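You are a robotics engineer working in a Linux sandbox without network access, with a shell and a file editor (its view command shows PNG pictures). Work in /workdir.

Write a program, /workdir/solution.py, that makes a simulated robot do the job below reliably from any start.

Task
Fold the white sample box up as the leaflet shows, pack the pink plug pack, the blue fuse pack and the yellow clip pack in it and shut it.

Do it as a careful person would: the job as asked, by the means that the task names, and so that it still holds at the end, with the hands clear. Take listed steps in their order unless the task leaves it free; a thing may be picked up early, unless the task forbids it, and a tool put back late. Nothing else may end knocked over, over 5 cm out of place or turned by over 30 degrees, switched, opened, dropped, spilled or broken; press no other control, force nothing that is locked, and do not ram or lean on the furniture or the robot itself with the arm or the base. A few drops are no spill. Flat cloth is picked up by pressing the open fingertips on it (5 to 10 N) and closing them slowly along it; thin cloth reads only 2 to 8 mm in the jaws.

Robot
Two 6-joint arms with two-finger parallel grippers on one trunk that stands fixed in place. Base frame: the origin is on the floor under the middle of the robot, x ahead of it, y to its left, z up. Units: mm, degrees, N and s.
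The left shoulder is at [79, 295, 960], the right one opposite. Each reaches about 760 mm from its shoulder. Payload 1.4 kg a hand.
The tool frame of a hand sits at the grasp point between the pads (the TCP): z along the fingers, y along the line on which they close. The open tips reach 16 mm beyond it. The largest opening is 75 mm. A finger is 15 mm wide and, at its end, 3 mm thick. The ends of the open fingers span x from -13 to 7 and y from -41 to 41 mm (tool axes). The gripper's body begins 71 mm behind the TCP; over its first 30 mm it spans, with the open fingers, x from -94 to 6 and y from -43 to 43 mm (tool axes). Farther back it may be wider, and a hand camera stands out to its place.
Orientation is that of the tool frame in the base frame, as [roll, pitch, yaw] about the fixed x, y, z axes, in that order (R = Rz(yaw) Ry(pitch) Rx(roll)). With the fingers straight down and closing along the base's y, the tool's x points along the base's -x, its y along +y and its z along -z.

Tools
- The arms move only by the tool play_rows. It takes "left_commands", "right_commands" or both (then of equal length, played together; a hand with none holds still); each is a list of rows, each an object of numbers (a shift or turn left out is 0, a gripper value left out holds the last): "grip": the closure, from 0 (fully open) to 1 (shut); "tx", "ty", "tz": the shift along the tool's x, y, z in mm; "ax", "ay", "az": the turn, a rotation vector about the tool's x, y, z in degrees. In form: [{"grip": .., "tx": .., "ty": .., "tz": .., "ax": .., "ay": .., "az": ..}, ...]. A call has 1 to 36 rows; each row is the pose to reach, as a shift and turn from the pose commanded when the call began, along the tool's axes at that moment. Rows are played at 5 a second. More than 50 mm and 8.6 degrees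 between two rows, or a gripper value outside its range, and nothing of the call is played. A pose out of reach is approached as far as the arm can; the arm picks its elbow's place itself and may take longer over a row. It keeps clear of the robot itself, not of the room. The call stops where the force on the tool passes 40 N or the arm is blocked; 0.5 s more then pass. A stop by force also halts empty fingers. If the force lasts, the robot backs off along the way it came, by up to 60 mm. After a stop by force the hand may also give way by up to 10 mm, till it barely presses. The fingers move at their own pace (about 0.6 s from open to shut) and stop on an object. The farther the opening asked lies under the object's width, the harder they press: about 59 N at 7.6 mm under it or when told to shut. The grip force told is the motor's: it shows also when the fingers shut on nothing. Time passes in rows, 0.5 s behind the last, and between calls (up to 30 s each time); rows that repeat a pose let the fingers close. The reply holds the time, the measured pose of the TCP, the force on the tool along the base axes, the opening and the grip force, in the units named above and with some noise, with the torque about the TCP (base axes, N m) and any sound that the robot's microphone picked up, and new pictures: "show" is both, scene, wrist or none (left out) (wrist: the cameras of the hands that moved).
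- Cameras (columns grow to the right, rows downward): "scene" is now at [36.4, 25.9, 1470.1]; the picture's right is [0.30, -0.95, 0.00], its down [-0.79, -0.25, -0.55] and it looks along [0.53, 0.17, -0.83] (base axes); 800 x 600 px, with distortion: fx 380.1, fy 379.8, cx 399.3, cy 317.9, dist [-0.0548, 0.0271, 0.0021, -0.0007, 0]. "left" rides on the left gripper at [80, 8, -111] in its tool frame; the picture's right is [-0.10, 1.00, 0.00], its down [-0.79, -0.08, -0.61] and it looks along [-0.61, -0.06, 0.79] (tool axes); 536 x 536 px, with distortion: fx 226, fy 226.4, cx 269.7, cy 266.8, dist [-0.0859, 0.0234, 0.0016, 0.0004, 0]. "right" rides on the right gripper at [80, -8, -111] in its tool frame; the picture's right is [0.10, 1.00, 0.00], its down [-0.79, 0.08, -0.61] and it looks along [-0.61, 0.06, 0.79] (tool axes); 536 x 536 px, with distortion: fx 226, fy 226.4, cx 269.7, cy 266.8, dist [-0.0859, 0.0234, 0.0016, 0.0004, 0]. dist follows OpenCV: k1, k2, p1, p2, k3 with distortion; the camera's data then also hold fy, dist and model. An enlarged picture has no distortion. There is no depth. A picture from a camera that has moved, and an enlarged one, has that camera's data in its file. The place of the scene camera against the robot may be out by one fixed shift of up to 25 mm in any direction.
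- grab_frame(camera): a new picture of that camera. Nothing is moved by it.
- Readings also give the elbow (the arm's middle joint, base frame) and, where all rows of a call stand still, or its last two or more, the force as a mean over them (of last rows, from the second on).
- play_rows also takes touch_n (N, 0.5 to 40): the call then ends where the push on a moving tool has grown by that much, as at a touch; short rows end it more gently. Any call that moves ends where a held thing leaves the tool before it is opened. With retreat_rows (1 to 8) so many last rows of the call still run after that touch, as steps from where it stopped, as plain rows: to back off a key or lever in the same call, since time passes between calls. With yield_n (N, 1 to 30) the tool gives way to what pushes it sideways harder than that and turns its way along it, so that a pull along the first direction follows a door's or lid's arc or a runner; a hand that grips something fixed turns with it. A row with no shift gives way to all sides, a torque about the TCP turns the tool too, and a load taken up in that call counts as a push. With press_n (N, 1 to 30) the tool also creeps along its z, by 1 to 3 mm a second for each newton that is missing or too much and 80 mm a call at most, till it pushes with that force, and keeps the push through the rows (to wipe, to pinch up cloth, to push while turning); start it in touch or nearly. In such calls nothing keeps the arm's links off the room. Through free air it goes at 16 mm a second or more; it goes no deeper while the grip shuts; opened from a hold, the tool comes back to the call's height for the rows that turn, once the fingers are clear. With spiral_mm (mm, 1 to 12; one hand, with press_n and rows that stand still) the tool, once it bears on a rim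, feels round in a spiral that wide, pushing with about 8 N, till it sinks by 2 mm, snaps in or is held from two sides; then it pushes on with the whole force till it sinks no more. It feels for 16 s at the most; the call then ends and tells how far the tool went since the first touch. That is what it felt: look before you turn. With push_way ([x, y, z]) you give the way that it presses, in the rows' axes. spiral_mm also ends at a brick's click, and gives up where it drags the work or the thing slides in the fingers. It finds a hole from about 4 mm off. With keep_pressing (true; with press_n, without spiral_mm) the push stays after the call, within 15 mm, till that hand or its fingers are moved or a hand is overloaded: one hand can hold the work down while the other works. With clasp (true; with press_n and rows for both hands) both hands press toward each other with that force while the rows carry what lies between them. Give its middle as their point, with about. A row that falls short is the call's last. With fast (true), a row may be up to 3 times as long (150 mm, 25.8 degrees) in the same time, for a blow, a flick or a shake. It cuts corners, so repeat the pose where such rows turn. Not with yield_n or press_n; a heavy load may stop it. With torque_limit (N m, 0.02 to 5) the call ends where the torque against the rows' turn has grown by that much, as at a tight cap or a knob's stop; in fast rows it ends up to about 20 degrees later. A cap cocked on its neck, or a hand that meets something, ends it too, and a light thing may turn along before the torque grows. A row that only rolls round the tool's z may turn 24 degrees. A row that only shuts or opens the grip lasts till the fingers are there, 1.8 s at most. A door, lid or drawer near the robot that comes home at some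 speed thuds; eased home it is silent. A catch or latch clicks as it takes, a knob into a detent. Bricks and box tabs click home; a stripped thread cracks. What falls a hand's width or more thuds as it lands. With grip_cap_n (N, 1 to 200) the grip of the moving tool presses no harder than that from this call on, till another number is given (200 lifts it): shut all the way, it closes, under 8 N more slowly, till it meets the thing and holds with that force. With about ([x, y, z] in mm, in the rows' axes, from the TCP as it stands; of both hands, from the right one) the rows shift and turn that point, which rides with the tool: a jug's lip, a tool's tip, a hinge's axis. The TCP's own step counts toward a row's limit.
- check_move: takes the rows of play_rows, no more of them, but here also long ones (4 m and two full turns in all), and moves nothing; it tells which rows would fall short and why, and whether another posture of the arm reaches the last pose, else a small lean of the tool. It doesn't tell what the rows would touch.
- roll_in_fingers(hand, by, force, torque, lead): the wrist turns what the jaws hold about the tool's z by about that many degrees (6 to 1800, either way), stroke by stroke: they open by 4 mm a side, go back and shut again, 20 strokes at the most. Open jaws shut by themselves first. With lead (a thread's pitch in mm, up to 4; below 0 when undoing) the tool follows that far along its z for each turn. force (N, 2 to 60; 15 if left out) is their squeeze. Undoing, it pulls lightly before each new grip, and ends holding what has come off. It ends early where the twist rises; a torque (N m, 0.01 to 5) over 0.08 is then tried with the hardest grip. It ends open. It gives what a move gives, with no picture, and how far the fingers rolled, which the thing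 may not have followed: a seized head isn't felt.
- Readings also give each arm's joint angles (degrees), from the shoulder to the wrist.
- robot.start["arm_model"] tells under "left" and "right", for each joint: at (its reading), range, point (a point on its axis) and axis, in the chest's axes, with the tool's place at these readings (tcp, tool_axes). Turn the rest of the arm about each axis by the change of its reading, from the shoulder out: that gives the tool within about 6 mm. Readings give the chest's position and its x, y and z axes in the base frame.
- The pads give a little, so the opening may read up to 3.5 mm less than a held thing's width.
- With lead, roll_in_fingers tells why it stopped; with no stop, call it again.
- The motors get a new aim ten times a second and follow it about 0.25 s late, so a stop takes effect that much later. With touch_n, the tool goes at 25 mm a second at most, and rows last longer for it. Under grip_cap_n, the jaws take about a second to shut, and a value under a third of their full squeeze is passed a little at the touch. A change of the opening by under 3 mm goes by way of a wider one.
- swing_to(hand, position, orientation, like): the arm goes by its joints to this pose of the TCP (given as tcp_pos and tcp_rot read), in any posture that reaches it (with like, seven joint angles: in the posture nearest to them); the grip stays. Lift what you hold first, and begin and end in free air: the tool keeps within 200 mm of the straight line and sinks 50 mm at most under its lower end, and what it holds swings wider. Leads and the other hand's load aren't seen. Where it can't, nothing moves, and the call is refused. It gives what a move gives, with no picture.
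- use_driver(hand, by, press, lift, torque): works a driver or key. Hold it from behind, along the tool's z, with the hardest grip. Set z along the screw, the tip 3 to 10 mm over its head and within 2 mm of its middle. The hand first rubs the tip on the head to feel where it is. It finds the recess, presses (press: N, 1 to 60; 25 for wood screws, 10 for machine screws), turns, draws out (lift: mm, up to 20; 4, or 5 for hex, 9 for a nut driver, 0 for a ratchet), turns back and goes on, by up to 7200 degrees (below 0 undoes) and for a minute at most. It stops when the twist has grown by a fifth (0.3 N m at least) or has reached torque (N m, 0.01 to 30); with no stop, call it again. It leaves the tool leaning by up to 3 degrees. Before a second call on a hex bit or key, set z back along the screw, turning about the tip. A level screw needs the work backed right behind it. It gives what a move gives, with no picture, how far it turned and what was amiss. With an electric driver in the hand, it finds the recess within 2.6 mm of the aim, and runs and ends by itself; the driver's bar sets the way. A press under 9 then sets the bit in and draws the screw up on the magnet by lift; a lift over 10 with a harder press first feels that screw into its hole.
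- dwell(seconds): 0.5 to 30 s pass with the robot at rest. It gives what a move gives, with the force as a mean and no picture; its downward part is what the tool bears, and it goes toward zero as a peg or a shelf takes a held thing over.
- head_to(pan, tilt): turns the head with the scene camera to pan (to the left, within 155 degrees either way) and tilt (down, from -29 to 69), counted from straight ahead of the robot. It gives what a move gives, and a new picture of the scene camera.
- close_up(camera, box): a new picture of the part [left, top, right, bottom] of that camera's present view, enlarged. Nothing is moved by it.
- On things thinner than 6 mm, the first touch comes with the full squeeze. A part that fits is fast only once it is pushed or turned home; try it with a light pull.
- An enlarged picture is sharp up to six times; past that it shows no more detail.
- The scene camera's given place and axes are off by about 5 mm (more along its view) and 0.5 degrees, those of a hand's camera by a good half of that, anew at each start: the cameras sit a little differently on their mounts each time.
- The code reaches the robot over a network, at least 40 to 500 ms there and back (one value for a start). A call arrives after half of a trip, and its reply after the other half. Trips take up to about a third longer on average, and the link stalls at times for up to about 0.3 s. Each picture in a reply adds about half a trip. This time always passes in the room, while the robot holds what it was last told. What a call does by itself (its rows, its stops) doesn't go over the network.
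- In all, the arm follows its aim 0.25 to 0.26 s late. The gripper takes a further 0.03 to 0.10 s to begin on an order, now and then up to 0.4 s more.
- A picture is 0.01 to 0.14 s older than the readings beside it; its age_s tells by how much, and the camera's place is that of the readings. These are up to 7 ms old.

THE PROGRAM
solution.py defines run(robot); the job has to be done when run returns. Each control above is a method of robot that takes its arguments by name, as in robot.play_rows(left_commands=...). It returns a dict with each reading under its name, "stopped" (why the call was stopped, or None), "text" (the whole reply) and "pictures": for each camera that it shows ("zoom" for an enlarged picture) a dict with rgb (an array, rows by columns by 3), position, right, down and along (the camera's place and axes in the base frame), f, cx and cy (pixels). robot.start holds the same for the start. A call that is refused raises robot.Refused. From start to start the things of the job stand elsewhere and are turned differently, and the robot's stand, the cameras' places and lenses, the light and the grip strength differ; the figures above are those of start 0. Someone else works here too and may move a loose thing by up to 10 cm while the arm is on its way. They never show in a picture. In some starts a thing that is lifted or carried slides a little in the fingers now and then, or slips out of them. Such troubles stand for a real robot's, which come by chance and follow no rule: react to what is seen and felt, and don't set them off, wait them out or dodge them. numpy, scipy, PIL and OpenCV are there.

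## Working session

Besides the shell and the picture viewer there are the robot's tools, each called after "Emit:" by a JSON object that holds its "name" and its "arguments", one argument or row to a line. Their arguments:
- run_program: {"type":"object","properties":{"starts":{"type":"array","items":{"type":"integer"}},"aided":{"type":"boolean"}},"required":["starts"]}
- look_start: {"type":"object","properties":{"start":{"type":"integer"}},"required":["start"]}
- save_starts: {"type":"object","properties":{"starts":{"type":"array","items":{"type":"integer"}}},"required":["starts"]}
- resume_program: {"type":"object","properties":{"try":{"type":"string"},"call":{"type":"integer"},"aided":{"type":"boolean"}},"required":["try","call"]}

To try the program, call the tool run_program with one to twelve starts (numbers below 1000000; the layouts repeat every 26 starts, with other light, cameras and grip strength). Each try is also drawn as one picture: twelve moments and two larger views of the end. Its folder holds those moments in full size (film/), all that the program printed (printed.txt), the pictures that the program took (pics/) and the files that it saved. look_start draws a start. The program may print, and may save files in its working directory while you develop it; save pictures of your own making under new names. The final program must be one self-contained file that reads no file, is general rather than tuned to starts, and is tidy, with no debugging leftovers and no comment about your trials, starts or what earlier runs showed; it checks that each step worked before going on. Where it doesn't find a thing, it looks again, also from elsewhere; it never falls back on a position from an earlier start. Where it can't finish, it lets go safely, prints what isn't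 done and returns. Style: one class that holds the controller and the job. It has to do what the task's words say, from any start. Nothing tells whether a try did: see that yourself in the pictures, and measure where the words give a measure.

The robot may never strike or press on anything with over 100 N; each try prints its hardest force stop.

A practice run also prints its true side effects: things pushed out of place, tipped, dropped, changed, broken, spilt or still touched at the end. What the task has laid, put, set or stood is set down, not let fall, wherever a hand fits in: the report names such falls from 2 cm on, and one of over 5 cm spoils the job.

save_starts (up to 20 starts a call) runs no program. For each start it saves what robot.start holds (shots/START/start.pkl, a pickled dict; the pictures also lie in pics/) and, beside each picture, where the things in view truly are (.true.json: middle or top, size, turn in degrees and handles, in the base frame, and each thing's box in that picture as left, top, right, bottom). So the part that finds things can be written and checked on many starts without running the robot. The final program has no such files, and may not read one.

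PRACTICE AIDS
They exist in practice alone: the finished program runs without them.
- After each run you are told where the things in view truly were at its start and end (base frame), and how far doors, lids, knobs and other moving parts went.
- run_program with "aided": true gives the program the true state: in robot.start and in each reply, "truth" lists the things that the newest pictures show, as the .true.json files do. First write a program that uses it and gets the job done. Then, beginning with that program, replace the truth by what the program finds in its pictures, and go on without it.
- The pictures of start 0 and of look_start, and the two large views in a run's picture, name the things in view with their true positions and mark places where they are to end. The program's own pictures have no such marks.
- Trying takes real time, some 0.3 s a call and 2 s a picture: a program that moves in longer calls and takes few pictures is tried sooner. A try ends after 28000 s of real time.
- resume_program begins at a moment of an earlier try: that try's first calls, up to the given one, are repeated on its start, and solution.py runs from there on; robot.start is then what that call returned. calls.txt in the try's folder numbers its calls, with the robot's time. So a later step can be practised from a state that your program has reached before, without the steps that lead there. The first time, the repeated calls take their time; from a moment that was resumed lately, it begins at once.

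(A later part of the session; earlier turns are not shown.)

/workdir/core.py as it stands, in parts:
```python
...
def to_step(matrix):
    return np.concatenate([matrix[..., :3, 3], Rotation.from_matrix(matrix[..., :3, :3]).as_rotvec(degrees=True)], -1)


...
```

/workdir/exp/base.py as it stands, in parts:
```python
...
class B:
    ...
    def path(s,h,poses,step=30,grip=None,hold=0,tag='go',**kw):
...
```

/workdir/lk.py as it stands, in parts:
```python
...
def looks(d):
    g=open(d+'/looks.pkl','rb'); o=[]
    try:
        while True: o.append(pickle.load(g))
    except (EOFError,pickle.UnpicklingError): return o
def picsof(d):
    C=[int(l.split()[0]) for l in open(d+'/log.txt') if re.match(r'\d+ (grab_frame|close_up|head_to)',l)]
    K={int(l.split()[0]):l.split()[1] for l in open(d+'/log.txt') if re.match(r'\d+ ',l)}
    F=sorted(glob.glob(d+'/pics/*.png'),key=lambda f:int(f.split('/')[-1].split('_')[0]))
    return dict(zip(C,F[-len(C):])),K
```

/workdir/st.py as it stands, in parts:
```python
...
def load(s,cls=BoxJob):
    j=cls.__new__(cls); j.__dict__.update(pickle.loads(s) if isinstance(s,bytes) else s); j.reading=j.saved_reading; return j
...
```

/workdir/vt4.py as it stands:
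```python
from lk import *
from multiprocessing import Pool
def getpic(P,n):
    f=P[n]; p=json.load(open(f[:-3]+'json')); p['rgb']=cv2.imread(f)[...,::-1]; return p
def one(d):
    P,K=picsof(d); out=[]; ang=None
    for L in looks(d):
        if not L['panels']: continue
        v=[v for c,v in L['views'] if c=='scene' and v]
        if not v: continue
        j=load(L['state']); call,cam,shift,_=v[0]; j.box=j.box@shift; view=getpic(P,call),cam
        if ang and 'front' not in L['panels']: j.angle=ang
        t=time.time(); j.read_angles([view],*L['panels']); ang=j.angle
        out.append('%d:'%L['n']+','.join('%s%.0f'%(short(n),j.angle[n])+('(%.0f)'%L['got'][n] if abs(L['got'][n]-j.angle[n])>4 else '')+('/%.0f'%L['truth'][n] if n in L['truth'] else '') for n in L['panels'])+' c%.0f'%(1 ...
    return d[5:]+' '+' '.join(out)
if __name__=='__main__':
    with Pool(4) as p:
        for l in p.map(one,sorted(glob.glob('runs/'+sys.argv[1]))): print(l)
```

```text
truly, parts that move: white sample box left side turns from 90 (shut) to 0 (open) degrees: -0 at the start, -0 to 133.4 on the way, 91.7 at the end; white sample box left back ear turns from 90 (shut) to 0 (open) degrees: 0 at the start, -0.1 to 157.6 on the way, 90 at the end; white sample box left front ear turns from 90 (shut) to 0 (open) degrees: -0 at the start, -0 to 146.5 on the way, 89.6 at the end; white sample box back wall turns from 90 (shut) to 0 (open) degrees: -0 at the start, -0.4 to 90.6 on the way, 41.9 at the end; white sample box left lid wing turns from 90 (shut) to 0 (open) degrees: 0 at the start, 0 to 150.5 on the way, 89.1 at the end; white sample box front wall turns from 90 (shut) to 0 (open) degrees: -0 at the start, -0 to 90.7 on the way, 89.3 at the end; white sample box lid flap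 turns from 90 (shut) to 0 (open) degrees: 0 at the start, 0 to 55.6 on the way, 53.9 at the end; white sample box lid turns from 90 (shut) to 0 (open) degrees: -0 at the start, -0.1 to 12.6 on the way, 0.4 at the end
Broke an attempt off: the pink plug pack is not where it was
Broke an attempt off: the pink plug pack was missed
Broke an attempt off: the pink plug pack was missed
Stopped: the box was lost from sight. Not done: shutting the box.

start 32: the program ran to its end; ended at 1909 s after 768 calls; force stops 3, the hardest at 42 N; side effects: none; picture: runs/075_start32/film.png
truly, at the start (base frame, mm): white sample box middle [481.0, 126.0, 751.0], turned -21.0 degrees; pink plug pack middle [459.0, -168.0, 759.0], turned -96.0 degrees; white sample box inside top [482.0, 128.0, 753.0], turned -21.0 degrees; blue fuse pack middle [565.0, -115.0, 759.0], turned -118.0 degrees; yellow clip pack middle [398.0, -67.0, 759.0], turned 91.0 degrees; white sample box left side middle [394.0, 160.0, 751.0], turned to -0.0 degrees (shut 90.0, open 0.0); white sample box left back ear middle [424.0, 237.0, 751.0], turned to 0.0 degrees (shut 90.0, open 0.0); white sample box left front ear middle [364.0, 80.0, 751.0], turned to -0.0 degrees (shut 90.0, open 0.0); white sample box back wall middle [511.0, 204.0, 751.0], turned to -0.0 degrees (shut 90.0, open 0.0); blue trial plug middle [455.0, -265.0, 794.0], turned -90.0 degrees; white sample box front wall middle [451.0, 48.0, 751.0], turned to -0.0 degrees (shut 90.0, open 0.0); white sample box left lid wing middle [463.0, 309.0, 751.0], turned to 0.0 degrees (shut 90.0, open 0.0); white sample box wall top middle [443.0, 25.0, 751.0], turned to -0.0 degrees (shut 90.0, open 0.0); white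 sample box inner wall middle [434.0, 2.0, 751.0], turned to 0.0 degrees (shut 90.0, open 0.0); white sample box lid middle [539.0, 277.0, 751.0], turned to -0.0 degrees (shut 90.0, open 0.0); red trial plug middle [455.0, -330.0, 794.0], turned -90.0 degrees
truly, at the end (base frame, mm): white sample box middle [444.0, 131.0, 751.0], turned 6.0 degrees; pink plug pack middle [416.0, 152.0, 762.0], turned 4.0 degrees; white sample box inside top [443.0, 133.0, 753.0], turned 6.0 degrees; blue fuse pack middle [418.0, 118.0, 762.0], turned -178.0 degrees; yellow clip pack middle [476.0, 139.0, 762.0], turned 97.0 degrees; white sample box lid flap middle [426.0, 304.0, 875.0], turned to 51.7 degrees (shut 90.0, open 0.0); white sample box left lid wing middle [364.0, 249.0, 833.0], turned to 90.2 degrees (shut 90.0, open 0.0); white sample box lid middle [430.0, 265.0, 820.0], turned to 0.5 degrees (shut 90.0, open 0.0); white sample box right lid wing middle [498.0, 263.0, 833.0], turned to 85.9 degrees (shut 90.0, open 0.0); orange pilot light middle [440.0, -490.0, 789.0], turned -90.0 degrees; red trial plug middle [455.0, -330.0, 794.0], turned -90.0 degrees; white sample box left back ear middle [391.0, 184.0, 772.0], turned to 90.0 degrees (shut 90.0, open 0.0); white sample box back wall middle [436.0, 208.0, 766.0], turned to 42.9 degrees (shut 90.0, open 0.0); blue trial plug middle [455.0, -265.0, 794.0], turned -90.0 degrees; white sample box right back ear middle [484.0, 193.0, 772.0], turned to 93.0 degrees (shut 90.0, open 0.0); white sample box left side middle [373.0, 124.0, 773.0], turned to 91.4 degrees (shut 90.0, open 0.0)
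truly, parts that move: white sample box left side turns from 90 (shut) to 0 (open) degrees: -0 at the start, -0 to 132.2 on the way, 91.4 at the end; white sample box left back ear turns from 90 (shut) to 0 (open) degrees: 0 at the start, 0 to 156.1 on the way, 90 at the end; white sample box left front ear turns from 90 (shut) to 0 (open) degrees: -0 at the start, -0 to 142.2 on the way, 89.6 at the end; white sample box back wall turns from 90 (shut) to 0 (open) degrees: -0 at the start, -0.2 to 90.6 on the way, 42.9 at the end; white sample box front wall turns from 90 (shut) to 0 (open) degrees: -0 at the start, -0.6 to 90.6 on the way, 89.4 at the end; white sample box left lid wing turns from 90 (shut) to 0 (open) degrees: 0 at the start, 0 to 152.4 on the way, 90.2 at the end; white sample box wall top turns from 90 (shut) to 0 (open) degrees: -0 at the start, -0 to 97.4 on the way, 84.1 at the end; white sample box inner wall turns from 90 (shut) to 0 (open) degrees: 0 at the start, 0 to 110.7 on the way, 94.9 at the end
Broke an attempt off: the left hand was stopped
Broke an attempt off: the left hand was stopped
Broke an attempt off: the left hand was stopped
Broke an attempt off: the left hand was stopped
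Broke an attempt off: the left hand was stopped
Broke an attempt off: the pink plug pack is not where it was
Stopped: the box was lost from sight. Not done: shutting the box.

start 33: the program ran to its end; ended at 1729 s after 926 calls; force stops 1, the hardest at 40 N; side effects: none; picture: runs/075_start33/film.png
truly, at the start (base frame, mm): white sample box middle [458.0, 43.0, 751.0], turned -5.0 degrees; pink plug pack middle [357.0, -225.0, 759.0], turned -95.0 degrees; white sample box inside top [458.0, 44.0, 753.0], turned -5.0 degrees; blue fuse pack middle [452.0, -289.0, 759.0], turned 8.0 degrees; yellow clip pack middle [484.0, -187.0, 759.0], turned -68.0 degrees; white sample box left side middle [365.0, 50.0, 751.0], turned to -0.0 degrees (shut 90.0, open 0.0); white sample box left front ear middle [358.0, -35.0, 751.0], turned to -0.0 degrees (shut 90.0, open 0.0); blue trial plug middle [405.0, -365.0, 794.0], turned -90.0 degrees; white sample box left back ear middle [372.0, 133.0, 751.0], turned to 0.0 degrees (shut 90.0, open 0.0); red trial plug middle [405.0, -430.0, 794.0], turned -90.0 degrees; white sample box front wall middle [451.0, -40.0, 751.0], turned to -0.0 degrees (shut 90.0, open 0.0); white sample box wall top middle [449.0, -65.0, 751.0], turned to -0.0 degrees (shut 90.0, open 0.0); white sample box inner wall middle [447.0, -90.0, 751.0], turned to 0.0 degrees (shut 90.0, open 0.0); white sample box back wall middle [465.0, 126.0, 751.0], turned to -0.0 degrees (shut 90.0, open 0.0); white sample box left lid wing middle [389.0, 213.0, 751.0], turned to 0.0 degrees (shut 90.0, open 0.0); white twin adaptor middle [507.0, -400.0, 786.0], turned -90.0 degrees
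truly, at the end (base frame, mm): white sample box middle [452.0, 36.0, 751.0], turned -1.0 degrees; white sample box inside top [452.0, 38.0, 753.0], turned -1.0 degrees; red trial plug middle [405.0, -430.0, 794.0], turned -90.0 degrees; blue trial plug middle [405.0, -365.0, 794.0], turned -90.0 degrees; orange pilot light middle [390.0, -590.0, 789.0], turned -90.0 degrees; white twin adaptor middle [507.0, -400.0, 786.0], turned -90.0 degrees; pin fit test work board middle [460.0, -590.0, 765.0], turned -90.0 degrees; pin fit tester middle [508.0, -590.0, 780.0], turned -90.0 degrees; white sample box left back ear middle [406.0, 95.0, 772.0], turned to 89.4 degrees (shut 90.0, open 0.0); white sample box back wall middle [453.0, 99.0, 773.0], turned to 87.2 degrees (shut 90.0, open 0.0); white sample box left lid wing middle [385.0, 42.0, 777.0], turned to 89.5 degrees (shut 90.0, open 0.0); white sample box left side middle [381.0, 37.0, 773.0], turned to 91.3 degrees (shut 90.0, open 0.0); white sample box lid middle [452.0, 43.0, 792.0], turned to 94.9 degrees (shut 90.0, open 0.0)
truly, parts that move: white sample box left side turns from 90 (shut) to 0 (open) degrees: -0 at the start, -0 to 133.1 on the way, 91.3 at the end; white sample box left front ear turns from 90 (shut) to 0 (open) degrees: -0 at the start, -0.1 to 143.3 on the way, 89.6 at the end; white sample box left back ear turns from 90 (shut) to 0 (open) degrees: 0 at the start, -0.1 to 156.9 on the way, 89.4 at the end; white sample box front wall turns from 90 (shut) to 0 (open) degrees: -0 at the start, -0 to 90.6 on the way, 89.3 at the end; white sample box wall top turns from 90 (shut) to 0 (open) degrees: -0 at the start, -0 to 98.7 on the way, 86.2 at the end; white sample box inner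 wall turns from 90 (shut) to 0 (open) degrees: 0 at the start, 0 to 110.5 on the way, 92.8 at the end; white sample box back wall turns from 90 (shut) to 0 (open) degrees: -0 at the start, -0.3 to 90.7 on the way, 87.2 at the end; white sample box left lid wing turns from 90 (shut) to 0 (open) degrees: 0 at the start, 0 to 152.8 on the way, 89.5 at the end
Broke an attempt off: the left hand was stopped
Broke an attempt off: the right hand was stopped
The box is folded, packed and shut.

start 34: the program ran to its end; ended at 1862 s after 862 calls; force stops 1, the hardest at 42 N; side effects: none; picture: runs/075_start34/film.png
truly, at the start (base frame, mm): white sample box middle [410.0, 37.0, 751.0], turned -18.0 degrees; pink plug pack middle [364.0, -270.0, 759.0], turned -65.0 degrees; white sample box inside top [410.0, 39.0, 753.0], turned -18.0 degrees; blue fuse pack middle [294.0, -146.0, 759.0], turned 89.0 degrees; yellow clip pack middle [444.0, -239.0, 759.0], turned -104.0 degrees; white sample box left front ear middle [295.0, -16.0, 751.0], turned to -0.0 degrees (shut 90.0, open 0.0); white sample box left side middle [321.0, 66.0, 751.0], turned to -0.0 degrees (shut 90.0, open 0.0); blue trial plug middle [355.0, -365.0, 794.0], turned -90.0 degrees; white sample box front wall middle [385.0, -42.0, 751.0], turned to -0.0 degrees (shut 90.0, open 0.0); white sample box wall top middle [377.0, -66.0, 751.0], turned to -0.0 degrees (shut 90.0, open 0.0); white sample box inner wall middle [370.0, -89.0, 751.0], turned to 0.0 degrees (shut 90.0, open 0.0); white sample box left back ear middle [346.0, 144.0, 751.0], turned to 0.0 degrees (shut 90.0, open 0.0); white sample box back wall middle [435.0, 117.0, 751.0], turned to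 -0.0 degrees (shut 90.0, open 0.0); red trial plug middle [355.0, -430.0, 794.0], turned -90.0 degrees; white twin adaptor middle [457.0, -400.0, 786.0], turned -90.0 degrees; white sample box right front ear middle [473.0, -72.0, 751.0], turned to -0.0 degrees (shut 90.0, open 0.0)
truly, at the end (base frame, mm): white sample box middle [389.0, 58.0, 751.0], turned -18.0 degrees; pink plug pack middle [424.0, 70.0, 762.0], turned 162.0 degrees; white sample box inside top [389.0, 59.0, 753.0], turned -18.0 degrees; blue fuse pack middle [404.0, 32.0, 762.0], turned 161.0 degrees; yellow clip pack middle [353.0, 75.0, 762.0], turned 71.0 degrees; red trial plug middle [355.0, -430.0, 794.0], turned -90.0 degrees; white sample box lid flap middle [444.0, 224.0, 874.0], turned to 52.6 degrees (shut 90.0, open 0.0); blue trial plug middle [355.0, -365.0, 794.0], turned -90.0 degrees; white sample box left lid wing middle [365.0, 199.0, 832.0], turned to 90.3 degrees (shut 90.0, open 0.0); orange pilot light middle [340.0, -590.0, 789.0], turned -90.0 degrees; white sample box lid middle [431.0, 186.0, 819.0], turned to 0.5 degrees (shut 90.0, open 0.0); white twin adaptor middle [457.0, -400.0, 786.0], turned -90.0 degrees; white sample box right lid wing middle [489.0, 158.0, 832.0], turned to 101.7 degrees (shut 90.0, open 0.0); pin fit test work board middle [410.0, -590.0, 765.0], turned -90.0 degrees; white sample box left back ear middle [362.0, 128.0, 773.0], turned to 90.1 degrees (shut 90.0, open 0.0); pin fit tester middle [458.0, -590.0, 780.0], turned -90.0 degrees
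truly, parts that move: white sample box left front ear turns from 90 (shut) to 0 (open) degrees: -0 at the start, -0 to 139.9 on the way, 89.5 at the end; white sample box left side turns from 90 (shut) to 0 (open) degrees: -0 at the start, -0 to 130.7 on the way, 90 at the end; white sample box front wall turns from 90 (shut) to 0 (open) degrees: -0 at the start, -0.1 to 90.6 on the way, 89.3 at the end; white sample box wall top turns from 90 (shut) to 0 (open) degrees: -0 at the start, -0 to 98.7 on the way, 88.6 at the end; white sample box inner wall turns from 90 (shut) to 0 (open) degrees: 0 at the start, 0 to 110.4 on the way, 90.4 at the end; white sample box left back ear turns from 90 (shut) to 0 (open) degrees: 0 at the start, 0 to 156.4 on the way, 90.1 at the end; white sample box back wall turns from 90 (shut) to 0 (open) degrees: -0 at the start, -0.3 to 90.6 on the way, 42.3 at the end; white sample box right front ear turns from 90 (shut) to 0 (open) degrees: -0 at the start, -1.5 to 147.8 on the way, 89.5 at the end
Broke an attempt off: the right hand was stopped
Stopped: the box was lost from sight. Not done: shutting the box.

start 35: the program ran to its end; ended at 1265 s after 609 calls; force stops 0; side effects: none; picture: runs/075_start35/film.png
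truly, at the start (base frame, mm): white sample box middle [549.0, 150.0, 751.0], turned 26.0 degrees; pink plug pack middle [502.0, -50.0, 759.0], turned -83.0 degrees; white sample box inside top [548.0, 151.0, 753.0], turned 26.0 degrees; blue fuse pack middle [547.0, -133.0, 759.0], turned -83.0 degrees; yellow clip pack middle [610.0, -67.0, 759.0], turned -86.0 degrees; white sample box left back ear middle [429.0, 184.0, 751.0], turned to 0.0 degrees (shut 90.0, open 0.0); white sample box left side middle [465.0, 109.0, 751.0], turned to -0.0 degrees (shut 90.0, open 0.0); white sample box left lid wing middle [403.0, 261.0, 751.0], turned to 0.0 degrees (shut 90.0, open 0.0); white sample box left front ear middle [502.0, 33.0, 751.0], turned to -0.0 degrees (shut 90.0, open 0.0); white sample box back wall middle [513.0, 225.0, 751.0], turned to -0.0 degrees (shut 90.0, open 0.0); orange pilot light middle [490.0, -440.0, 789.0], turned -90.0 degrees; white sample box lid middle [478.0, 295.0, 751.0], turned to -0.0 degrees (shut 90.0, open 0.0); white sample box lid flap middle [446.0, 361.0, 751.0], turned to 0.0 degrees (shut 90.0, open 0.0); white sample box front wall middle [585.0, 75.0, 751.0], turned to -0.0 degrees (shut 90.0, open 0.0); red trial plug middle [505.0, -280.0, 794.0], turned -90.0 degrees; white sample box wall top middle [596.0, 53.0, 751.0], turned to -0.0 degrees (shut 90.0, open 0.0)
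truly, at the end (base frame, mm): white sample box middle [474.0, 110.0, 751.0], turned 25.0 degrees; pink plug pack middle [473.0, -77.0, 759.0], turned -51.0 degrees; white sample box inside top [473.0, 111.0, 753.0], turned 25.0 degrees; blue fuse pack middle [547.0, -133.0, 759.0], turned -83.0 degrees; yellow clip pack middle [610.0, -67.0, 759.0], turned -86.0 degrees; white sample box lid flap middle [374.0, 322.0, 752.0], turned to 0.0 degrees (shut 90.0, open 0.0); white sample box lid middle [405.0, 255.0, 752.0], turned to -0.2 degrees (shut 90.0, open 0.0); white sample box left lid wing middle [329.0, 223.0, 752.0], turned to -0.0 degrees (shut 90.0, open 0.0); white sample box right lid wing middle [479.0, 293.0, 752.0], turned to 0.1 degrees (shut 90.0, open 0.0); orange pilot light middle [490.0, -440.0, 789.0], turned -90.0 degrees; white sample box back wall middle [439.0, 185.0, 752.0], turned to 0.2 degrees (shut 90.0, open 0.0); white sample box left back ear middle [408.0, 142.0, 772.0], turned to 91.0 degrees (shut 90.0, open 0.0); white sample box right back ear middle [493.0, 180.0, 773.0], turned to 94.5 degrees (shut 90.0, open 0.0); red trial plug middle [505.0, -280.0, 794.0], turned -90.0 degrees; white sample box left side middle [410.0, 79.0, 773.0], turned to 91.8 degrees (shut 90.0, open 0.0); blue trial plug middle [505.0, -215.0, 794.0], turned -90.0 degrees
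truly, parts that move: white sample box left back ear turns from 90 (shut) to 0 (open) degrees: 0 at the start, 0 to 153.6 on the way, 91 at the end; white sample box left side turns from 90 (shut) to 0 (open) degrees: -0 at the start, -0 to 132 on the way, 91.8 at the end; white sample box left lid wing turns from 90 (shut) to 0 (open) degrees: 0 at the start, 0 to 0 on the way, -0 at the end; white sample box left front ear turns from 90 (shut) to 0 (open) degrees: -0 at the start, -0.1 to 149.7 on the way, 89.6 at the end; white sample box back wall turns from 90 (shut) to 0 (open) degrees: -0 at the start, -0.1 to 0.5 on the way, 0.2 at the end; white sample box lid turns from 90 (shut) to 0 (open) degrees: -0 at the start, -0.3 to 0.1 on the way, -0.2 at the end; white sample box lid flap turns from 90 (shut) to 0 (open) degrees: 0 at the start, 0 to 0 on the way, 0 at the end; white sample box front wall turns from 90 (shut) to 0 (open) degrees: -0 at the start, -0.1 to 90.8 on the way, 89.3 at the end
Broke an attempt off: the right hand was stopped
FRONT FAILED
Stopped: the box's front wall would not lock. Not done: locking the front wall, folding the lid's wings and flap, packing, shutting the box.

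start 37: the program ran to its end; ended at 1365 s after 690 calls; force stops 1, the hardest at 40 N; side effects: none; picture: runs/075_start37/film.png
truly, at the start (base frame, mm): white sample box middle [404.0, 164.0, 751.0], turned 11.0 degrees; pink plug pack middle [315.0, -56.0, 759.0], turned -41.0 degrees; white sample box inside top [404.0, 166.0, 753.0], turned 11.0 degrees; blue fuse pack middle [354.0, -150.0, 759.0], turned 176.0 degrees; yellow clip pack middle [400.0, -82.0, 759.0], turned -77.0 degrees; orange pilot light middle [340.0, -440.0, 789.0], turned -90.0 degrees; white sample box left side middle [312.0, 146.0, 751.0], turned to -0.0 degrees (shut 90.0, open 0.0); white sample box left back ear middle [297.0, 227.0, 751.0], turned to 0.0 degrees (shut 90.0, open 0.0); white sample box back wall middle [388.0, 246.0, 751.0], turned to -0.0 degrees (shut 90.0, open 0.0); white sample box left front ear middle [329.0, 62.0, 751.0], turned to -0.0 degrees (shut 90.0, open 0.0); white sample box front wall middle [420.0, 82.0, 751.0], turned to -0.0 degrees (shut 90.0, open 0.0); pin fit test work board middle [410.0, -440.0, 765.0], turned -90.0 degrees; red trial plug middle [355.0, -280.0, 794.0], turned -90.0 degrees; white sample box left lid wing middle [291.0, 309.0, 751.0], turned to 0.0 degrees (shut 90.0, open 0.0); white sample box wall top middle [425.0, 58.0, 751.0], turned to -0.0 degrees (shut 90.0, open 0.0); white sample box lid middle [373.0, 322.0, 751.0], turned to -0.0 degrees (shut 90.0, open 0.0)
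truly, at the end (base frame, mm): white sample box middle [399.0, 166.0, 751.0], turned 15.0 degrees; white sample box inside top [398.0, 168.0, 753.0], turned 15.0 degrees; orange pilot light middle [340.0, -440.0, 789.0], turned -90.0 degrees; red trial plug middle [355.0, -280.0, 794.0], turned -90.0 degrees; white sample box back wall middle [383.0, 227.0, 773.0], turned to 87.3 degrees (shut 90.0, open 0.0); pin fit test work board middle [410.0, -440.0, 765.0], turned -90.0 degrees; white sample box left back ear middle [339.0, 211.0, 772.0], turned to 89.4 degrees (shut 90.0, open 0.0); pin fit tester middle [458.0, -440.0, 780.0], turned -90.0 degrees; blue trial plug middle [355.0, -215.0, 794.0], turned -90.0 degrees; white sample box lid middle [397.0, 173.0, 791.0], turned to 96.0 degrees (shut 90.0, open 0.0); white sample box left lid wing middle [332.0, 155.0, 775.0], turned to 89.7 degrees (shut 90.0, open 0.0); white sample box left side middle [330.0, 148.0, 773.0], turned to 91.0 degrees (shut 90.0, open 0.0); white sample box right side middle [468.0, 184.0, 773.0], turned to 89.8 degrees (shut 90.0, open 0.0); white twin adaptor middle [457.0, -250.0, 786.0], turned -90.0 degrees; white sample box wall top middle [413.0, 110.0, 795.0], turned to 77.2 degrees (shut 90.0, open 0.0); white sample box lid flap middle [411.0, 118.0, 771.0], turned to 83.4 degrees (shut 90.0, open 0.0)
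truly, parts that move: white sample box left side turns from 90 (shut) to 0 (open) degrees: -0 at the start, -0 to 130.2 on the way, 91 at the end; white sample box left back ear turns from 90 (shut) to 0 (open) degrees: 0 at the start, 0 to 156.4 on the way, 89.4 at the end; white sample box back wall turns from 90 (shut) to 0 (open) degrees: -0 at the start, -0.6 to 90.7 on the way, 87.3 at the end; white sample box left front ear turns from 90 (shut) to 0 (open) degrees: -0 at the start, -0 to 145.7 on the way, 89.6 at the end; white sample box front wall turns from 90 (shut) to 0 (open) degrees: -0 at the start, -0 to 90.6 on the way, 89.5 at the end; white sample box left lid wing turns from 90 (shut) to 0 (open) degrees: 0 at the start, 0 to 151.2 on the way, 89.7 at the end; white sample box wall top turns from 90 (shut) to 0 (open) degrees: -0 at the start, -0 to 80.5 on the way, 77.2 at the end; white sample box lid turns from 90 (shut) to 0 (open) degrees: -0 at the start, -0.2 to 96.1 on the way, 96 at the end
Broke an attempt off: the left hand was stopped
Broke an attempt off: the left hand was stopped
The box is folded, packed and shut.

start 38: the program ran to its end; ended at 1570 s after 754 calls; force stops 0; side effects: none; picture: runs/075_start38/film.png
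truly, at the start (base frame, mm): white sample box middle [499.0, 137.0, 751.0], turned 1.0 degrees; pink plug pack middle [416.0, -23.0, 759.0], turned -77.0 degrees; white sample box inside top [499.0, 139.0, 753.0], turned 1.0 degrees; blue fuse pack middle [489.0, -88.0, 759.0], turned 92.0 degrees; yellow clip pack middle [420.0, -135.0, 759.0], turned 91.0 degrees; orange pilot light middle [440.0, -440.0, 789.0], turned -90.0 degrees; white sample box left side middle [406.0, 136.0, 751.0], turned to -0.0 degrees (shut 90.0, open 0.0); white sample box left front ear middle [407.0, 51.0, 751.0], turned to -0.0 degrees (shut 90.0, open 0.0); white sample box left back ear middle [405.0, 218.0, 751.0], turned to 0.0 degrees (shut 90.0, open 0.0); red trial plug middle [455.0, -280.0, 794.0], turned -90.0 degrees; white sample box front wall middle [500.0, 54.0, 751.0], turned to -0.0 degrees (shut 90.0, open 0.0); white sample box wall top middle [501.0, 29.0, 751.0], turned to -0.0 degrees (shut 90.0, open 0.0); pin fit test work board middle [510.0, -440.0, 765.0], turned -90.0 degrees; white sample box inner wall middle [501.0, 5.0, 751.0], turned to 0.0 degrees (shut 90.0, open 0.0); white sample box left lid wing middle [414.0, 300.0, 751.0], turned to 0.0 degrees (shut 90.0, open 0.0); white sample box back wall middle [498.0, 221.0, 751.0], turned to -0.0 degrees (shut 90.0, open 0.0)
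truly, at the end (base frame, mm): white sample box middle [497.0, 70.0, 751.0], turned 15.0 degrees; pink plug pack middle [455.0, 94.0, 762.0], turned 23.0 degrees; white sample box inside top [497.0, 71.0, 753.0], turned 15.0 degrees; blue fuse pack middle [465.0, 50.0, 762.0], turned 12.0 degrees; yellow clip pack middle [532.0, 82.0, 762.0], turned 103.0 degrees; orange pilot light middle [440.0, -440.0, 789.0], turned -90.0 degrees; white sample box lid flap middle [471.0, 168.0, 890.0], turned to 57.6 degrees (shut 90.0, open 0.0); white sample box left lid wing middle [404.0, 141.0, 828.0], turned to 73.8 degrees (shut 90.0, open 0.0); white sample box lid middle [469.0, 174.0, 824.0], turned to 61.2 degrees (shut 90.0, open 0.0); red trial plug middle [455.0, -280.0, 794.0], turned -90.0 degrees; white sample box right lid wing middle [536.0, 177.0, 828.0], turned to 94.4 degrees (shut 90.0, open 0.0); pin fit test work board middle [510.0, -440.0, 765.0], turned -90.0 degrees; blue trial plug middle [455.0, -215.0, 794.0], turned -90.0 degrees; white sample box back wall middle [476.0, 149.0, 760.0], turned to 21.9 degrees (shut 90.0, open 0.0); white sample box left back ear middle [436.0, 112.0, 773.0], turned to 92.5 degrees (shut 90.0, open 0.0); pin fit tester middle [558.0, -440.0, 780.0], turned -90.0 degrees
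truly, parts that move: white sample box left side turns from 90 (shut) to 0 (open) degrees: -0 at the start, -0 to 133.4 on the way, 88.7 at the end; white sample box left front ear turns from 90 (shut) to 0 (open) degrees: -0 at the start, -0.1 to 144.8 on the way, 89.5 at the end; white sample box left back ear turns from 90 (shut) to 0 (open) degrees: 0 at the start, -0.1 to 162.5 on the way, 92.5 at the end; white sample box front wall turns from 90 (shut) to 0 (open) degrees: -0 at the start, -0.1 to 90.6 on the way, 89.3 at the end; white sample box wall top turns from 90 (shut) to 0 (open) degrees: -0 at the start, -0 to 98.8 on the way, 84.2 at the end; white sample box inner wall turns from 90 (shut) to 0 (open) degrees: 0 at the start, 0 to 110.4 on the way, 94.8 at the end; white sample box left lid wing turns from 90 (shut) to 0 (open) degrees: 0 at the start, 0 to 146.4 on the way, 73.8 at the end; white sample box back wall turns from 90 (shut) to 0 (open) degrees: -0 at the start, -0.2 to 91.3 on the way, 21.9 at the end
Broke an attempt off: the left hand was stopped
Stopped: the box was lost from sight. Not done: shutting the box.
```

```bash
cd /workdir
cat /tmp/vt6.out | tail -12; for s in 26 31 32 34 38; do echo == $s; grep 'LOOK\|MISREAD\|ASTRAY' runs/075_start$s/log.txt | tail -4 | cut -c1-200; done
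```

```text
074_start3 57 ['NS'] new [52.] old [60.] true [nan] c0.52
074_start6 69 ['NS'] new [53.] old [113.] true [52.] c0.40
074_start9 68 ['NS'] new [30.] old [30.] true [32.] c0.10
293 bad new/old [0 1] mean [0.79, 0.75] c pct [0.29, 0.37, 0.52]
== 26
# 700 LOOK t1779/2008/199 0.81  [ -47.6 -129.3    4.2]  
# 721 LOOK t1820/2042/201 0.75  [ -47.6 -129.4    4.1]  
# 740 LOOK t1857/2070/202 0.75  [ -47.6 -129.4    4.1]  
# 745 LOOK t1871/2081/203 0.74  [ -47.6 -129.4    4.1]  
== 31
# 496 LOOK t1066/1401/123 0.79  [-43.4  -3.8   1.5]  
# 512 LOOK t1096/1432/126 0.76  [-43.7  -4.7   1.8]  
# 535 LOOK t1137/1476/128 0.76  [-43.7  -4.9   1.9]  
# 555 LOOK t1170/1510/129 0.76  [-43.7  -4.8   1.9]  
== 32
# 656 LOOK t1702/1886/168 0.62 0.0  [-37.9  -6.3  27.1]  
# 672 LOOK t1738/1915/169 0.61 0.0  [-37.9  -6.3  27.1]  
# 690 LOOK t1780/1951/172 0.61 0.0  [-37.9  -6.3  27.1]  
# 707 LOOK t1818/1982/174 0.6 0.0  [-37.9  -6.3  27.1]  
== 34
# 762 LOOK t1703/2030/211 0.54 0.0  [-27.6  13.9   0.3]  
# 783 LOOK t1751/2067/213 0.54 0.0  [-27.6  13.9   0.3]  
# 801 LOOK t1789/2097/214 0.56 0.0  [-29.6  13.3  -0.5]  
# 807 LOOK t1800/2107/216 0.56 0.0  [-29.6  13.3  -0.5]  
== 38
# 484 LOOK t1268/1484/140 0.76  [-18.3 -12.1  14.8]  
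# 500 LOOK t1300/1515/144 0.75  [-18.3 -12.1  14.8]  
# 522 LOOK t1337/1549/146 0.75  [-17.1 -11.7  14.7]  
# 581 LOOK t1406/1646/150 0.67 0.0 c0.44 [-16.2 -14.6  15. ] back=43/42 lid=-1/3 
```

```bash
cd /workdir; cat vt6.py; cat lk.py; for s in 27 28 29 33 37; do echo == $s; grep 'LOOK.*lid\|MISREAD' runs/075_start$s/log.txt | cut -c1-200; done
```

```text
# offline replay of read_angles with both recorded views; truth from looks and from the last traces
from lk import *
from vt4 import getpic
from multiprocessing import Pool
def traced(d):
    T={}; cur={}
    for l in open(d+'/log.txt'):
        m=re.match(r'# (\d+) +[lr] \[',l)
        if m: cur.update({k:float(v) for k,v in re.findall(r'(front|rim|inner|back|lid|flap)=(-?\d+)',l)})
        m=re.match(r'# (\d+) LOOK',l)
        if m:
            t=dict(cur)
            if 'rim' in t and 'inner' in t: t['rim']=(t['rim']+t.pop('inner'))/2
            T[int(m[1])]=t; cur={}
    return T
def cases(d):
    P,K=picsof(d); TR=traced(d)
    for L in looks(d):
        v=[v for c,v in L['views'] if c=='scene' and v]; w=[v for c,v in L['views'] if c=='left' and v]
        if not L['panels'] or not v or v[-1][3]<=0.4: continue
        if len(v)==2: v=v[:1]
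        j=load(L['state']); b0=j.box; call,cam,shift,_=v[-1]; j.box=b0@shift; views=[(getpic(P,call),cam)]
        if w and w[-1][3]>0.5: views.append((getpic(P,w[-1][0]),j.box@inv(b0@w[-1][2])@w[-1][1]))
        yield j,views,L,{**TR.get(L['n'],{}),**L['truth']}
def one(d):
    out=[]
    for j,views,L,T in cases(d):
        if len(sys.argv)>2 and not re.search(sys.argv[2],','.join(L['panels'])): continue
        j.read_angles(views,*L['panels'])
        out.append((d[5:],L['n'],L['panels'],[j.angle[n] for n in L['panels']],[L['got'][n] for n in L['panels']],[T.get(n,np.nan) for n in L['panels']],j.clearness(views,L['panels'])))
    return out
if __name__=='__main__':
    with Pool(2) as p: R=sum(p.map(one,sorted(glob.glob('runs/'+sys.argv[1]))),[])
    E=[]
    for d,n,P,a,g,t,c in R:
        a,g,t=map(np.array,(a,g,t)); e=np.nanmax(np.r_[0,abs(a-t)]); eo=np.nanmax(np.r_[0,abs(g-t)]); E.append((e,eo))
        if e>7 or eo>7 or abs(a-g).max()>7 or c<0.15: print(d,n,[short(x) for x in P],'new',a.round(),'old',g.round(),'true',t.round(),'c%.2f'%c)
    E=np.array(E); print(len(E),'bad new/old',(E>7).sum(0),'mean',np.minimum(E,7).mean(0).round(2).tolist(),'c pct',np.percentile([r[-1] for r in R],[2,10,50]).round(2).tolist())
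from st import *
def looks(d):
    g=open(d+'/looks.pkl','rb'); o=[]
    try:
        while True: o.append(pickle.load(g))
    except (EOFError,pickle.UnpicklingError): return o
def picsof(d):
    C=[int(l.split()[0]) for l in open(d+'/log.txt') if re.match(r'\d+ (grab_frame|close_up|head_to)',l)]
    K={int(l.split()[0]):l.split()[1] for l in open(d+'/log.txt') if re.match(r'\d+ ',l)}
    F=sorted(glob.glob(d+'/pics/*.png'),key=lambda f:int(f.split('/')[-1].split('_')[0]))
    return dict(zip(C,F[-len(C):])),K
== 27
# 616 LOOK t1400/1677/150 0.67 0.17 c0.45 [-68.2  12.9   8.7] back=43/42 lid=0/4 
# 739 LOOK t1519/1849/154 0.75 0.3 c0.47 [-67.9  15.7   9.4] back=89/87 lid=94/96 NBE=100/89 
== 28
# 642 LOOK t1574/1790/166 0.57 0.0 0.0 c0.31 [-3.4 -9.2  5.2] back=42/43 lid=2/0 
# 785 LOOK t1752/2032/187 0.7 0.82 c-0.03 [-5.6  4.   7.1] back=95/87 lid=99/95 
# 801 LOOK t1796/2065/191 0.59 0.66 0.39 c0.41 [-3.3 -9.8  6.9] back=94/87 lid=100 
== 29
# 751 LOOK t1506/1954/205 0.67 0.0 c0.46 [-19.4  12.3   3.1] back=42/42 lid=0/0 
# 881 LOOK t1618/2118/209 0.79 0.41 c0.47 [-20.1  15.    4.3] back=95/87 lid=88/96 
== 33
# 805 LOOK t1617/1925/185 0.65 0.0 0.0 c0.43 [-6.3 -7.4  1.2] back=40 lid=1/0 
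# 926 LOOK t1724/2078/191 0.56 0.67 0.23 c0.42 [-4.5 -5.9  3.6] back=88/87 lid=107/95 
#   MISREAD lid
== 37
# 548 LOOK t1225/1488/130 0.71 0.05 c0.52 [-5.1  1.   1.3] back=43/43 lid=1/1 
# 690 LOOK t1361/1686/135 0.79 0.15 c0.52 [-6.3  4.   3.1] back=89/87 lid=91/96 
```

```bash
cd /workdir; cat st.py | head -30; cat vt4.py | head -40; cat src/20_see.py | sed -n 1,120p; for s in 26 31 32 34 38; do tail -12 runs/075_start$s/log.txt | cut -c1-100; echo; done | head -40
```

```text
import glob
open('/workdir/core.py','w').write(''.join(open(p).read() for p in sorted(glob.glob('/workdir/src/[0-8]*.py'))))
from core import *
import pickle,re,json,time,sys
np.set_printoptions(precision=1,suppress=True,linewidth=200)
def short(n): return ''.join(w[0] for w in n.split()).upper() if ' ' in n else n
def states(d):
    g=open(d+'/states.pkl','rb'); o={}
    try:
        while True:
            k,s=pickle.load(g); o[k]=s
    except (EOFError,pickle.UnpicklingError): return o
def load(s,cls=BoxJob):
    j=cls.__new__(cls); j.__dict__.update(pickle.loads(s) if isinstance(s,bytes) else s); j.reading=j.saved_reading; return j
def at(d,n,cls=BoxJob):
    S=states(d); return load(S[max(k for k in S if k<=n)],cls)
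def pic(d,n):
    C=[int(l.split()[0]) for l in open(d+'/log.txt') if re.match(r'\d+ (grab_frame|close_up|head_to)',l)]; F=sorted(glob.glob(d+'/pics/*.png'),key=lambda f:int(f.split('/')[-1].split('_')[0]))
    f=F[-len(C):][C.index(n)]; p=json.load(open(f[:-3]+'json')); p['rgb']=cv2.imread(f)[...,::-1]; return p,f.split('_')[-1][:-4]
def draw(j,view,f=None,span=1.5):
    im=np.ascontiguousarray(view[0]['rgb'][...,::-1]); P=j.box_edges(view,span)[0]
    for u in j.project(view[0],view[1],apply(j.box,P.mean(1))): cv2.circle(im,(int(u[0]*16),int(u[1]*16)),20,(0,0,255),-1,cv2.LINE_AA,4)
    if f: cv2.imwrite(f,im)
    return im
from lk import *
from multiprocessing import Pool
def getpic(P,n):
    f=P[n]; p=json.load(open(f[:-3]+'json')); p['rgb']=cv2.imread(f)[...,::-1]; return p
def one(d):
    P,K=picsof(d); out=[]; ang=None
    for L in looks(d):
        if not L['panels']: continue
        v=[v for c,v in L['views'] if c=='scene' and v]
        if not v: continue
        j=load(L['state']); call,cam,shift,_=v[0]; j.box=j.box@shift; view=getpic(P,call),cam
        if ang and 'front' not in L['panels']: j.angle=ang
        t=time.time(); j.read_angles([view],*L['panels']); ang=j.angle
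        out.append('%d:'%L['n']+','.join('%s%.0f'%(short(n),j.angle[n])+('(%.0f)'%L['got'][n] if abs(L['got'][n]-j.angle[n])>4 else '')+('/%.0f'%L['truth'][n] if n in L['truth'] else '') for n in L['panels'])+' c%.0f'%(100*j.clearness([view],L['panels'])))
    return d[5:]+' '+' '.join(out)
if __name__=='__main__':
    with Pool(4) as p:
        for l in p.map(one,sorted(glob.glob('runs/'+sys.argv[1]))): print(l)
    # ---------------------------------------------------------------- the cameras

    @staticmethod
    def camera_pose(picture):
        axes = np.array([picture["right"], picture["down"], picture["along"]], float).T
        return pose(picture["position"], Rotation.from_matrix(axes).as_matrix())

    @staticmethod
    def project(picture, camera, points):
        local = (np.asarray(points, float) - camera[:3, 3]) @ camera[:3, :3]
        depth = np.maximum(local[..., 2], 0.35 * norm(local, axis=-1))
        x, y = local[..., 0] / depth, local[..., 1] / depth
        if picture.get("dist") is not None:
            k1, k2, p1, p2, k3 = picture["dist"]
            r2 = x * x + y * y
            k = 1 + r2 * (k1 + r2 * (k2 + r2 * k3))
            x, y = x * k + 2 * p1 * x * y + p2 * (r2 + 2 * x * x), y * k + p1 * (r2 + 2 * y * y) + 2 * p2 * x * y
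        return np.stack([picture["f"] * x + picture["cx"], picture.get("fy", picture["f"]) * y + picture["cy"]], -1)

    @staticmethod
    def whiteness(picture, blur):
        return cv2.GaussianBlur(np.asarray(picture["rgb"]).min(2).astype(np.float32), (0, 0), blur)

    @staticmethod
    def sample(image, pixels):
        return map_coordinates(image, [pixels[..., 1], pixels[..., 0]], order=1, mode="nearest")

    def top_view(self, picture, camera, image, xs, ys, height):
        """The image as seen from straight above on a level plane: rows along y, columns along x."""
        x, y = np.meshgrid(xs, ys)
        pixels = self.project(picture, camera, np.stack([x, y, np.full(x.shape, height)], -1)).astype(np.float32)
        return cv2.remap(image, pixels[..., 0], pixels[..., 1], cv2.INTER_LINEAR)

    def camera_place(self, camera, picture):
        """Where the camera that took a picture truly is in the table frame."""
        if camera == "scene":
            return self.scene_base @ self.camera_pose(picture)
        read = self.camera_pose(picture) @ inv(self.mount[camera])
        return self.true_pose(camera, read) @ self.mount[camera] @ from_step(self.mount_error[camera])

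    def enlarge(self, points, camera="scene"):
        """An enlarged picture that holds these points of the table frame, and its camera in that frame."""
        whole = self.lens[camera]
        place = self.camera_place(camera, whole) if camera == "scene" else self.where(camera) @ self.mount[camera]
        pixels, size = self.project(whole, place, points), np.array(whole["rgb"].shape[1::-1])
        half = size * np.clip((np.ptp(pixels, axis=0) / size).max() * 0.55, 1 / 12, 0.5)
        middle = np.clip((pixels.min(0) + pixels.max(0)) / 2, half, size - half)
        reply = self.robot.close_up(camera=camera, box=[int(v) for v in (*(middle - half), *(middle + half))])
        picture = {**reply["pictures"]["zoom"], "on hand": camera != "scene"}
        return picture, self.camera_place(camera, picture)

    def hand_view(self, hand):
        """A picture of a hand's camera, and that camera in the table frame."""
        picture = {**self.robot.grab_frame(camera=hand)["pictures"][hand], "on hand": True}
        return picture, self.camera_place(hand, picture)

    # ---------------------------------------------------------------- finding the flat blank

    @staticmethod
    def blank_mask(xs, ys, yaw=0.0):
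        """Which cells of a grid the flat blank covers."""
        mask = np.zeros((len(ys), len(xs)), np.uint8)
        for _, _, _, outline in PANELS.values():
            corners = (np.array(outline) @ turn("z", yaw)[:2, :2].T - [xs[0], ys[0]]) / (xs[1] - xs[0])
            cv2.fillPoly(mask, [np.round(corners * 16).astype(np.int32)], 1, shift=4)
        return mask

    @staticmethod
    @cache
    def rim_points(outline, spacing):
        """Points along an outline, and their outward normals."""
        corners = np.pad(outline, ((0, 0), (0, 1)))
        points, normals = [], []
        for a, b in zip(corners, np.roll(corners, -1, 0)):
            count = int(norm(b - a) / spacing)
            points += [a + (b - a) * (k + 0.5) / count for k in range(count)]
            normals += [np.cross(unit(b - a), [0, 0, 1])] * count
        return np.array(points), np.array(normals)

    def blank_edges(self):
        """The cut edges of the flat blank."""
        grid = np.arange(-300, 300, 0.5)
        mask = self.blank_mask(grid, grid)
        points, normals = map(np.vstack, zip(*[self.rim_points(tuple(p[3]), 4.0) for p in PANELS.values()]))
        beyond = np.round((points + 1.5 * normals + 300) * 2).astype(int)
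        cut = mask[beyond[:, 1], beyond[:, 0]] == 0
        return map(np.vstack, zip((points[cut], normals[cut]), *[self.rim_points(tuple(slot), 4.0) for slot in SLOTS]))

    def search_blank(self, picture):
        """The blank's rough pose in the base frame, and how well its shape matches there."""
        camera, image = self.camera_pose(picture), self.whiteness(picture, 1.0)
        xs, ys, grid = np.arange(0, 1000, 6.0), np.arange(-700, 800, 6.0), np.arange(-282, 283, 6.0)
        heights = np.arange(600, 901, 30.0)
        views = [self.top_view(picture, camera, image, xs, ys, z) for z in heights]
        best = (0.0, None)
        for yaw in range(-60, 61, 4):
            inside = self.blank_mask(grid, grid, yaw)
            around = cv2.dilate(inside, np.ones((7, 7), np.uint8)) - inside
            rim = inside - cv2.erode(inside, np.ones((7, 7), np.uint8))
            kernel = (inside / inside.sum() + rim / rim.sum() - 2 * around / around.sum()).astype(np.float32) / 2
            for z, view in zip(heights, views):
                _, score, _, (col, row) = cv2.minMaxLoc(cv2.filter2D(view, -1, kernel, borderType=cv2.BORDER_REPLICATE))
                if score > best[0]:
                    best = (score, pose([xs[col], ys[row], z - CARD], turn("z", yaw)))
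        return best

    def fit_blank(self, picture, camera, slack):
        """The camera's pose against the flat blank, from a guess; also the share of its edges that were found."""
        points, normals = self.blank_edges()
        size = np.array(picture["rgb"].shape[1::-1])

        def outline(guess, every=1):
            at, out = points[::every].copy(), normals[::every]
            at[:, 2] = np.where(((guess[:3, 3] - at) * out).sum(1) > 0, 0.0, CARD)
            pixels = self.project(picture, guess, at)
            along = unit(self.project(picture, guess, at + np.cross([0, 0, 0.5], out)) - pixels)
            seen = ((pixels > 6) & (pixels < size - 6)).all(1) & ~self.behind_own_hand(picture, pixels)
            return at[seen], pixels[seen], along[seen, ::-1] * [-1, 1]

        def contrast(guess):
# 796     r [  8.2 -59.2  63.9] F [ 0.  0. -1.] w27 lid=0 flap=55 NW=90 FW=90 
797 play_rows 1947.3 [([-0.2, -0.7, -0.6], 0.0), ([0.2, -0.3, -0.2], 26.9)] [] 
798 play_rows 1953.4 [([0.3, -0.4, -0.2], 0.0), ([1.9, 0.5, -0.1], 26.9)] [] 
799 close_up None [] [] 
800 close_up None [] [] 
801 close_up None [] [] 
# 801   glance 0.00 [0. 0. 0.]
# 801   glance 0.00 [0. 0. 0.]
802 close_up None [] [] 
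# 802   glance 0.00 [0. 0. 0.]
# 802   glance 0.00 [0. 0. 0.]
803 grab_frame None [] ['taken'] 

# 604     r [  6.  -57.9  63.4] F [ 0. -1. -0.] w27 lid=0 flap=54 NW=89 FW=90 
605 play_rows 1220.1 [([-1.6, -1.0, -1.5], 0.0), ([0.1, -0.3, -0.4], 26.8)] [] 
606 play_rows 1225.9 [([0.2, 0.7, -0.2], 0.0), ([1.2, 0.8, 0.7], 26.8)] [] 
607 close_up None [] [] 
608 close_up None [] [] 
609 close_up None [] [] 
# 609   glance 0.00 [0. 0. 0.]
# 609   glance 0.00 [0. 0. 0.]
610 close_up None [] [] 
# 610   glance 0.00 [0. 0. 0.]
# 610   glance 0.00 [0. 0. 0.]
611 grab_frame None [] ['taken'] 

# 761     r [  6.2 -59.   63.9] F [ 0. -0. -1.] w27 lid=0 flap=52 NW=90 FW=86 
762 play_rows 1898.6 [([0.5, 1.0, 1.4], 0.0), ([-0.6, -0.4, -0.6], 27.0)] [] 
763 play_rows 1904.7 [([1.7, 1.0, 0.2], 0.0), ([2.9, 0.8, 0.4], 27.0)] [] 
764 close_up None [] [] 
765 close_up None [] [] 
766 close_up None [] [] 
# 766   glance 0.00 [0. 0. 0.]
# 766   glance 0.00 [0. 0. 0.]
767 close_up None [] [] 
# 767   glance 0.00 [0. 0. 0.]
# 767   glance 0.00 [0. 0. 0.]
768 grab_frame None [] ['taken'] 

# 855     r [  6.3 -57.2  62.5] F [ 0. -1. -1.] w27 lid=0 flap=53 NW=90 FW=102 
```

```bash
cd /workdir; cat > /tmp/a.py <<'E'
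import sys; sys.path.insert(0,'/workdir')
from lk import *
ims=[]
for s in (26,31,32,34,38):
    d=f'runs/075_start{s}'; P,K=picsof(d); L=looks(d)[-1]
    j=load(L['state'])
    print(s,L['n'],L['panels'],[(c,v[0],v[3],to_step(v[2])[[0,1,5]].round().tolist()) for c,v in L['views']],{k:round(v) for k,v in L['truth'].items() if abs(v-j.angle[k])>5},{k:round(j.angle[k]) for k in ('back','lid','flap')})
    ims.append(cv2.resize(cv2.imread(P[L['views'][0][1][0]]),(640,480)))
ims.append(ims[0]*0)
cv2.imwrite('pics/m.jpg',np.vstack([np.hstack(ims[:3]),np.hstack(ims[3:])]))
E
python3 /tmp/a.py
```

```text
26 803 ('lid', 'back') [('scene', 799, 0.0, [0.0, 0.0, -0.0]), ('scene', 800, 0.0, [0.0, 0.0, -0.0]), ('left', 801, 0.0, [0.0, 0.0, -0.0]), ('left', 802, 0.0, [0.0, 0.0, -0.0])] {} {'back': 46, 'lid': 0, 'flap': 56}
31 611 ('lid', 'back') [('scene', 607, 0.0, [0.0, 0.0, -0.0]), ('scene', 608, 0.0, [0.0, 0.0, -0.0]), ('left', 609, 0.0, [0.0, 0.0, -0.0]), ('left', 610, 0.0, [0.0, 0.0, -0.0])] {} {'back': 46, 'lid': 0, 'flap': 57}
32 768 ('lid', 'back') [('scene', 764, 0.0, [0.0, -0.0, 0.0]), ('scene', 765, 0.0, [0.0, -0.0, 0.0]), ('left', 766, 0.0, [0.0, -0.0, 0.0]), ('left', 767, 0.0, [0.0, -0.0, 0.0])] {} {'back': 46, 'lid': 0, 'flap': 54}
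34 862 ('lid', 'back') [('scene', 858, 0.0, [0.0, 0.0, -0.0]), ('scene', 859, 0.0, [0.0, 0.0, -0.0]), ('left', 860, 0.0, [0.0, 0.0, -0.0]), ('left', 861, 0.0, [0.0, 0.0, -0.0])] {} {'back': 46, 'lid': 0, 'flap': 54}
38 754 ('lid', 'back') [('scene', 750, 0.18, [2.0, 11.0, -6.0]), ('scene', 751, 0.31, [-1.0, -65.0, 0.0]), ('left', 752, 0.06, [28.0, 34.0, -8.0]), ('left', 753, 0.24, [-127.0, -88.0, 18.0])] {'flap': 58, 'near wing': 74, 'lid': 61, 'back': 22} {'back': 87, 'lid': 93, 'flap': 87}
```

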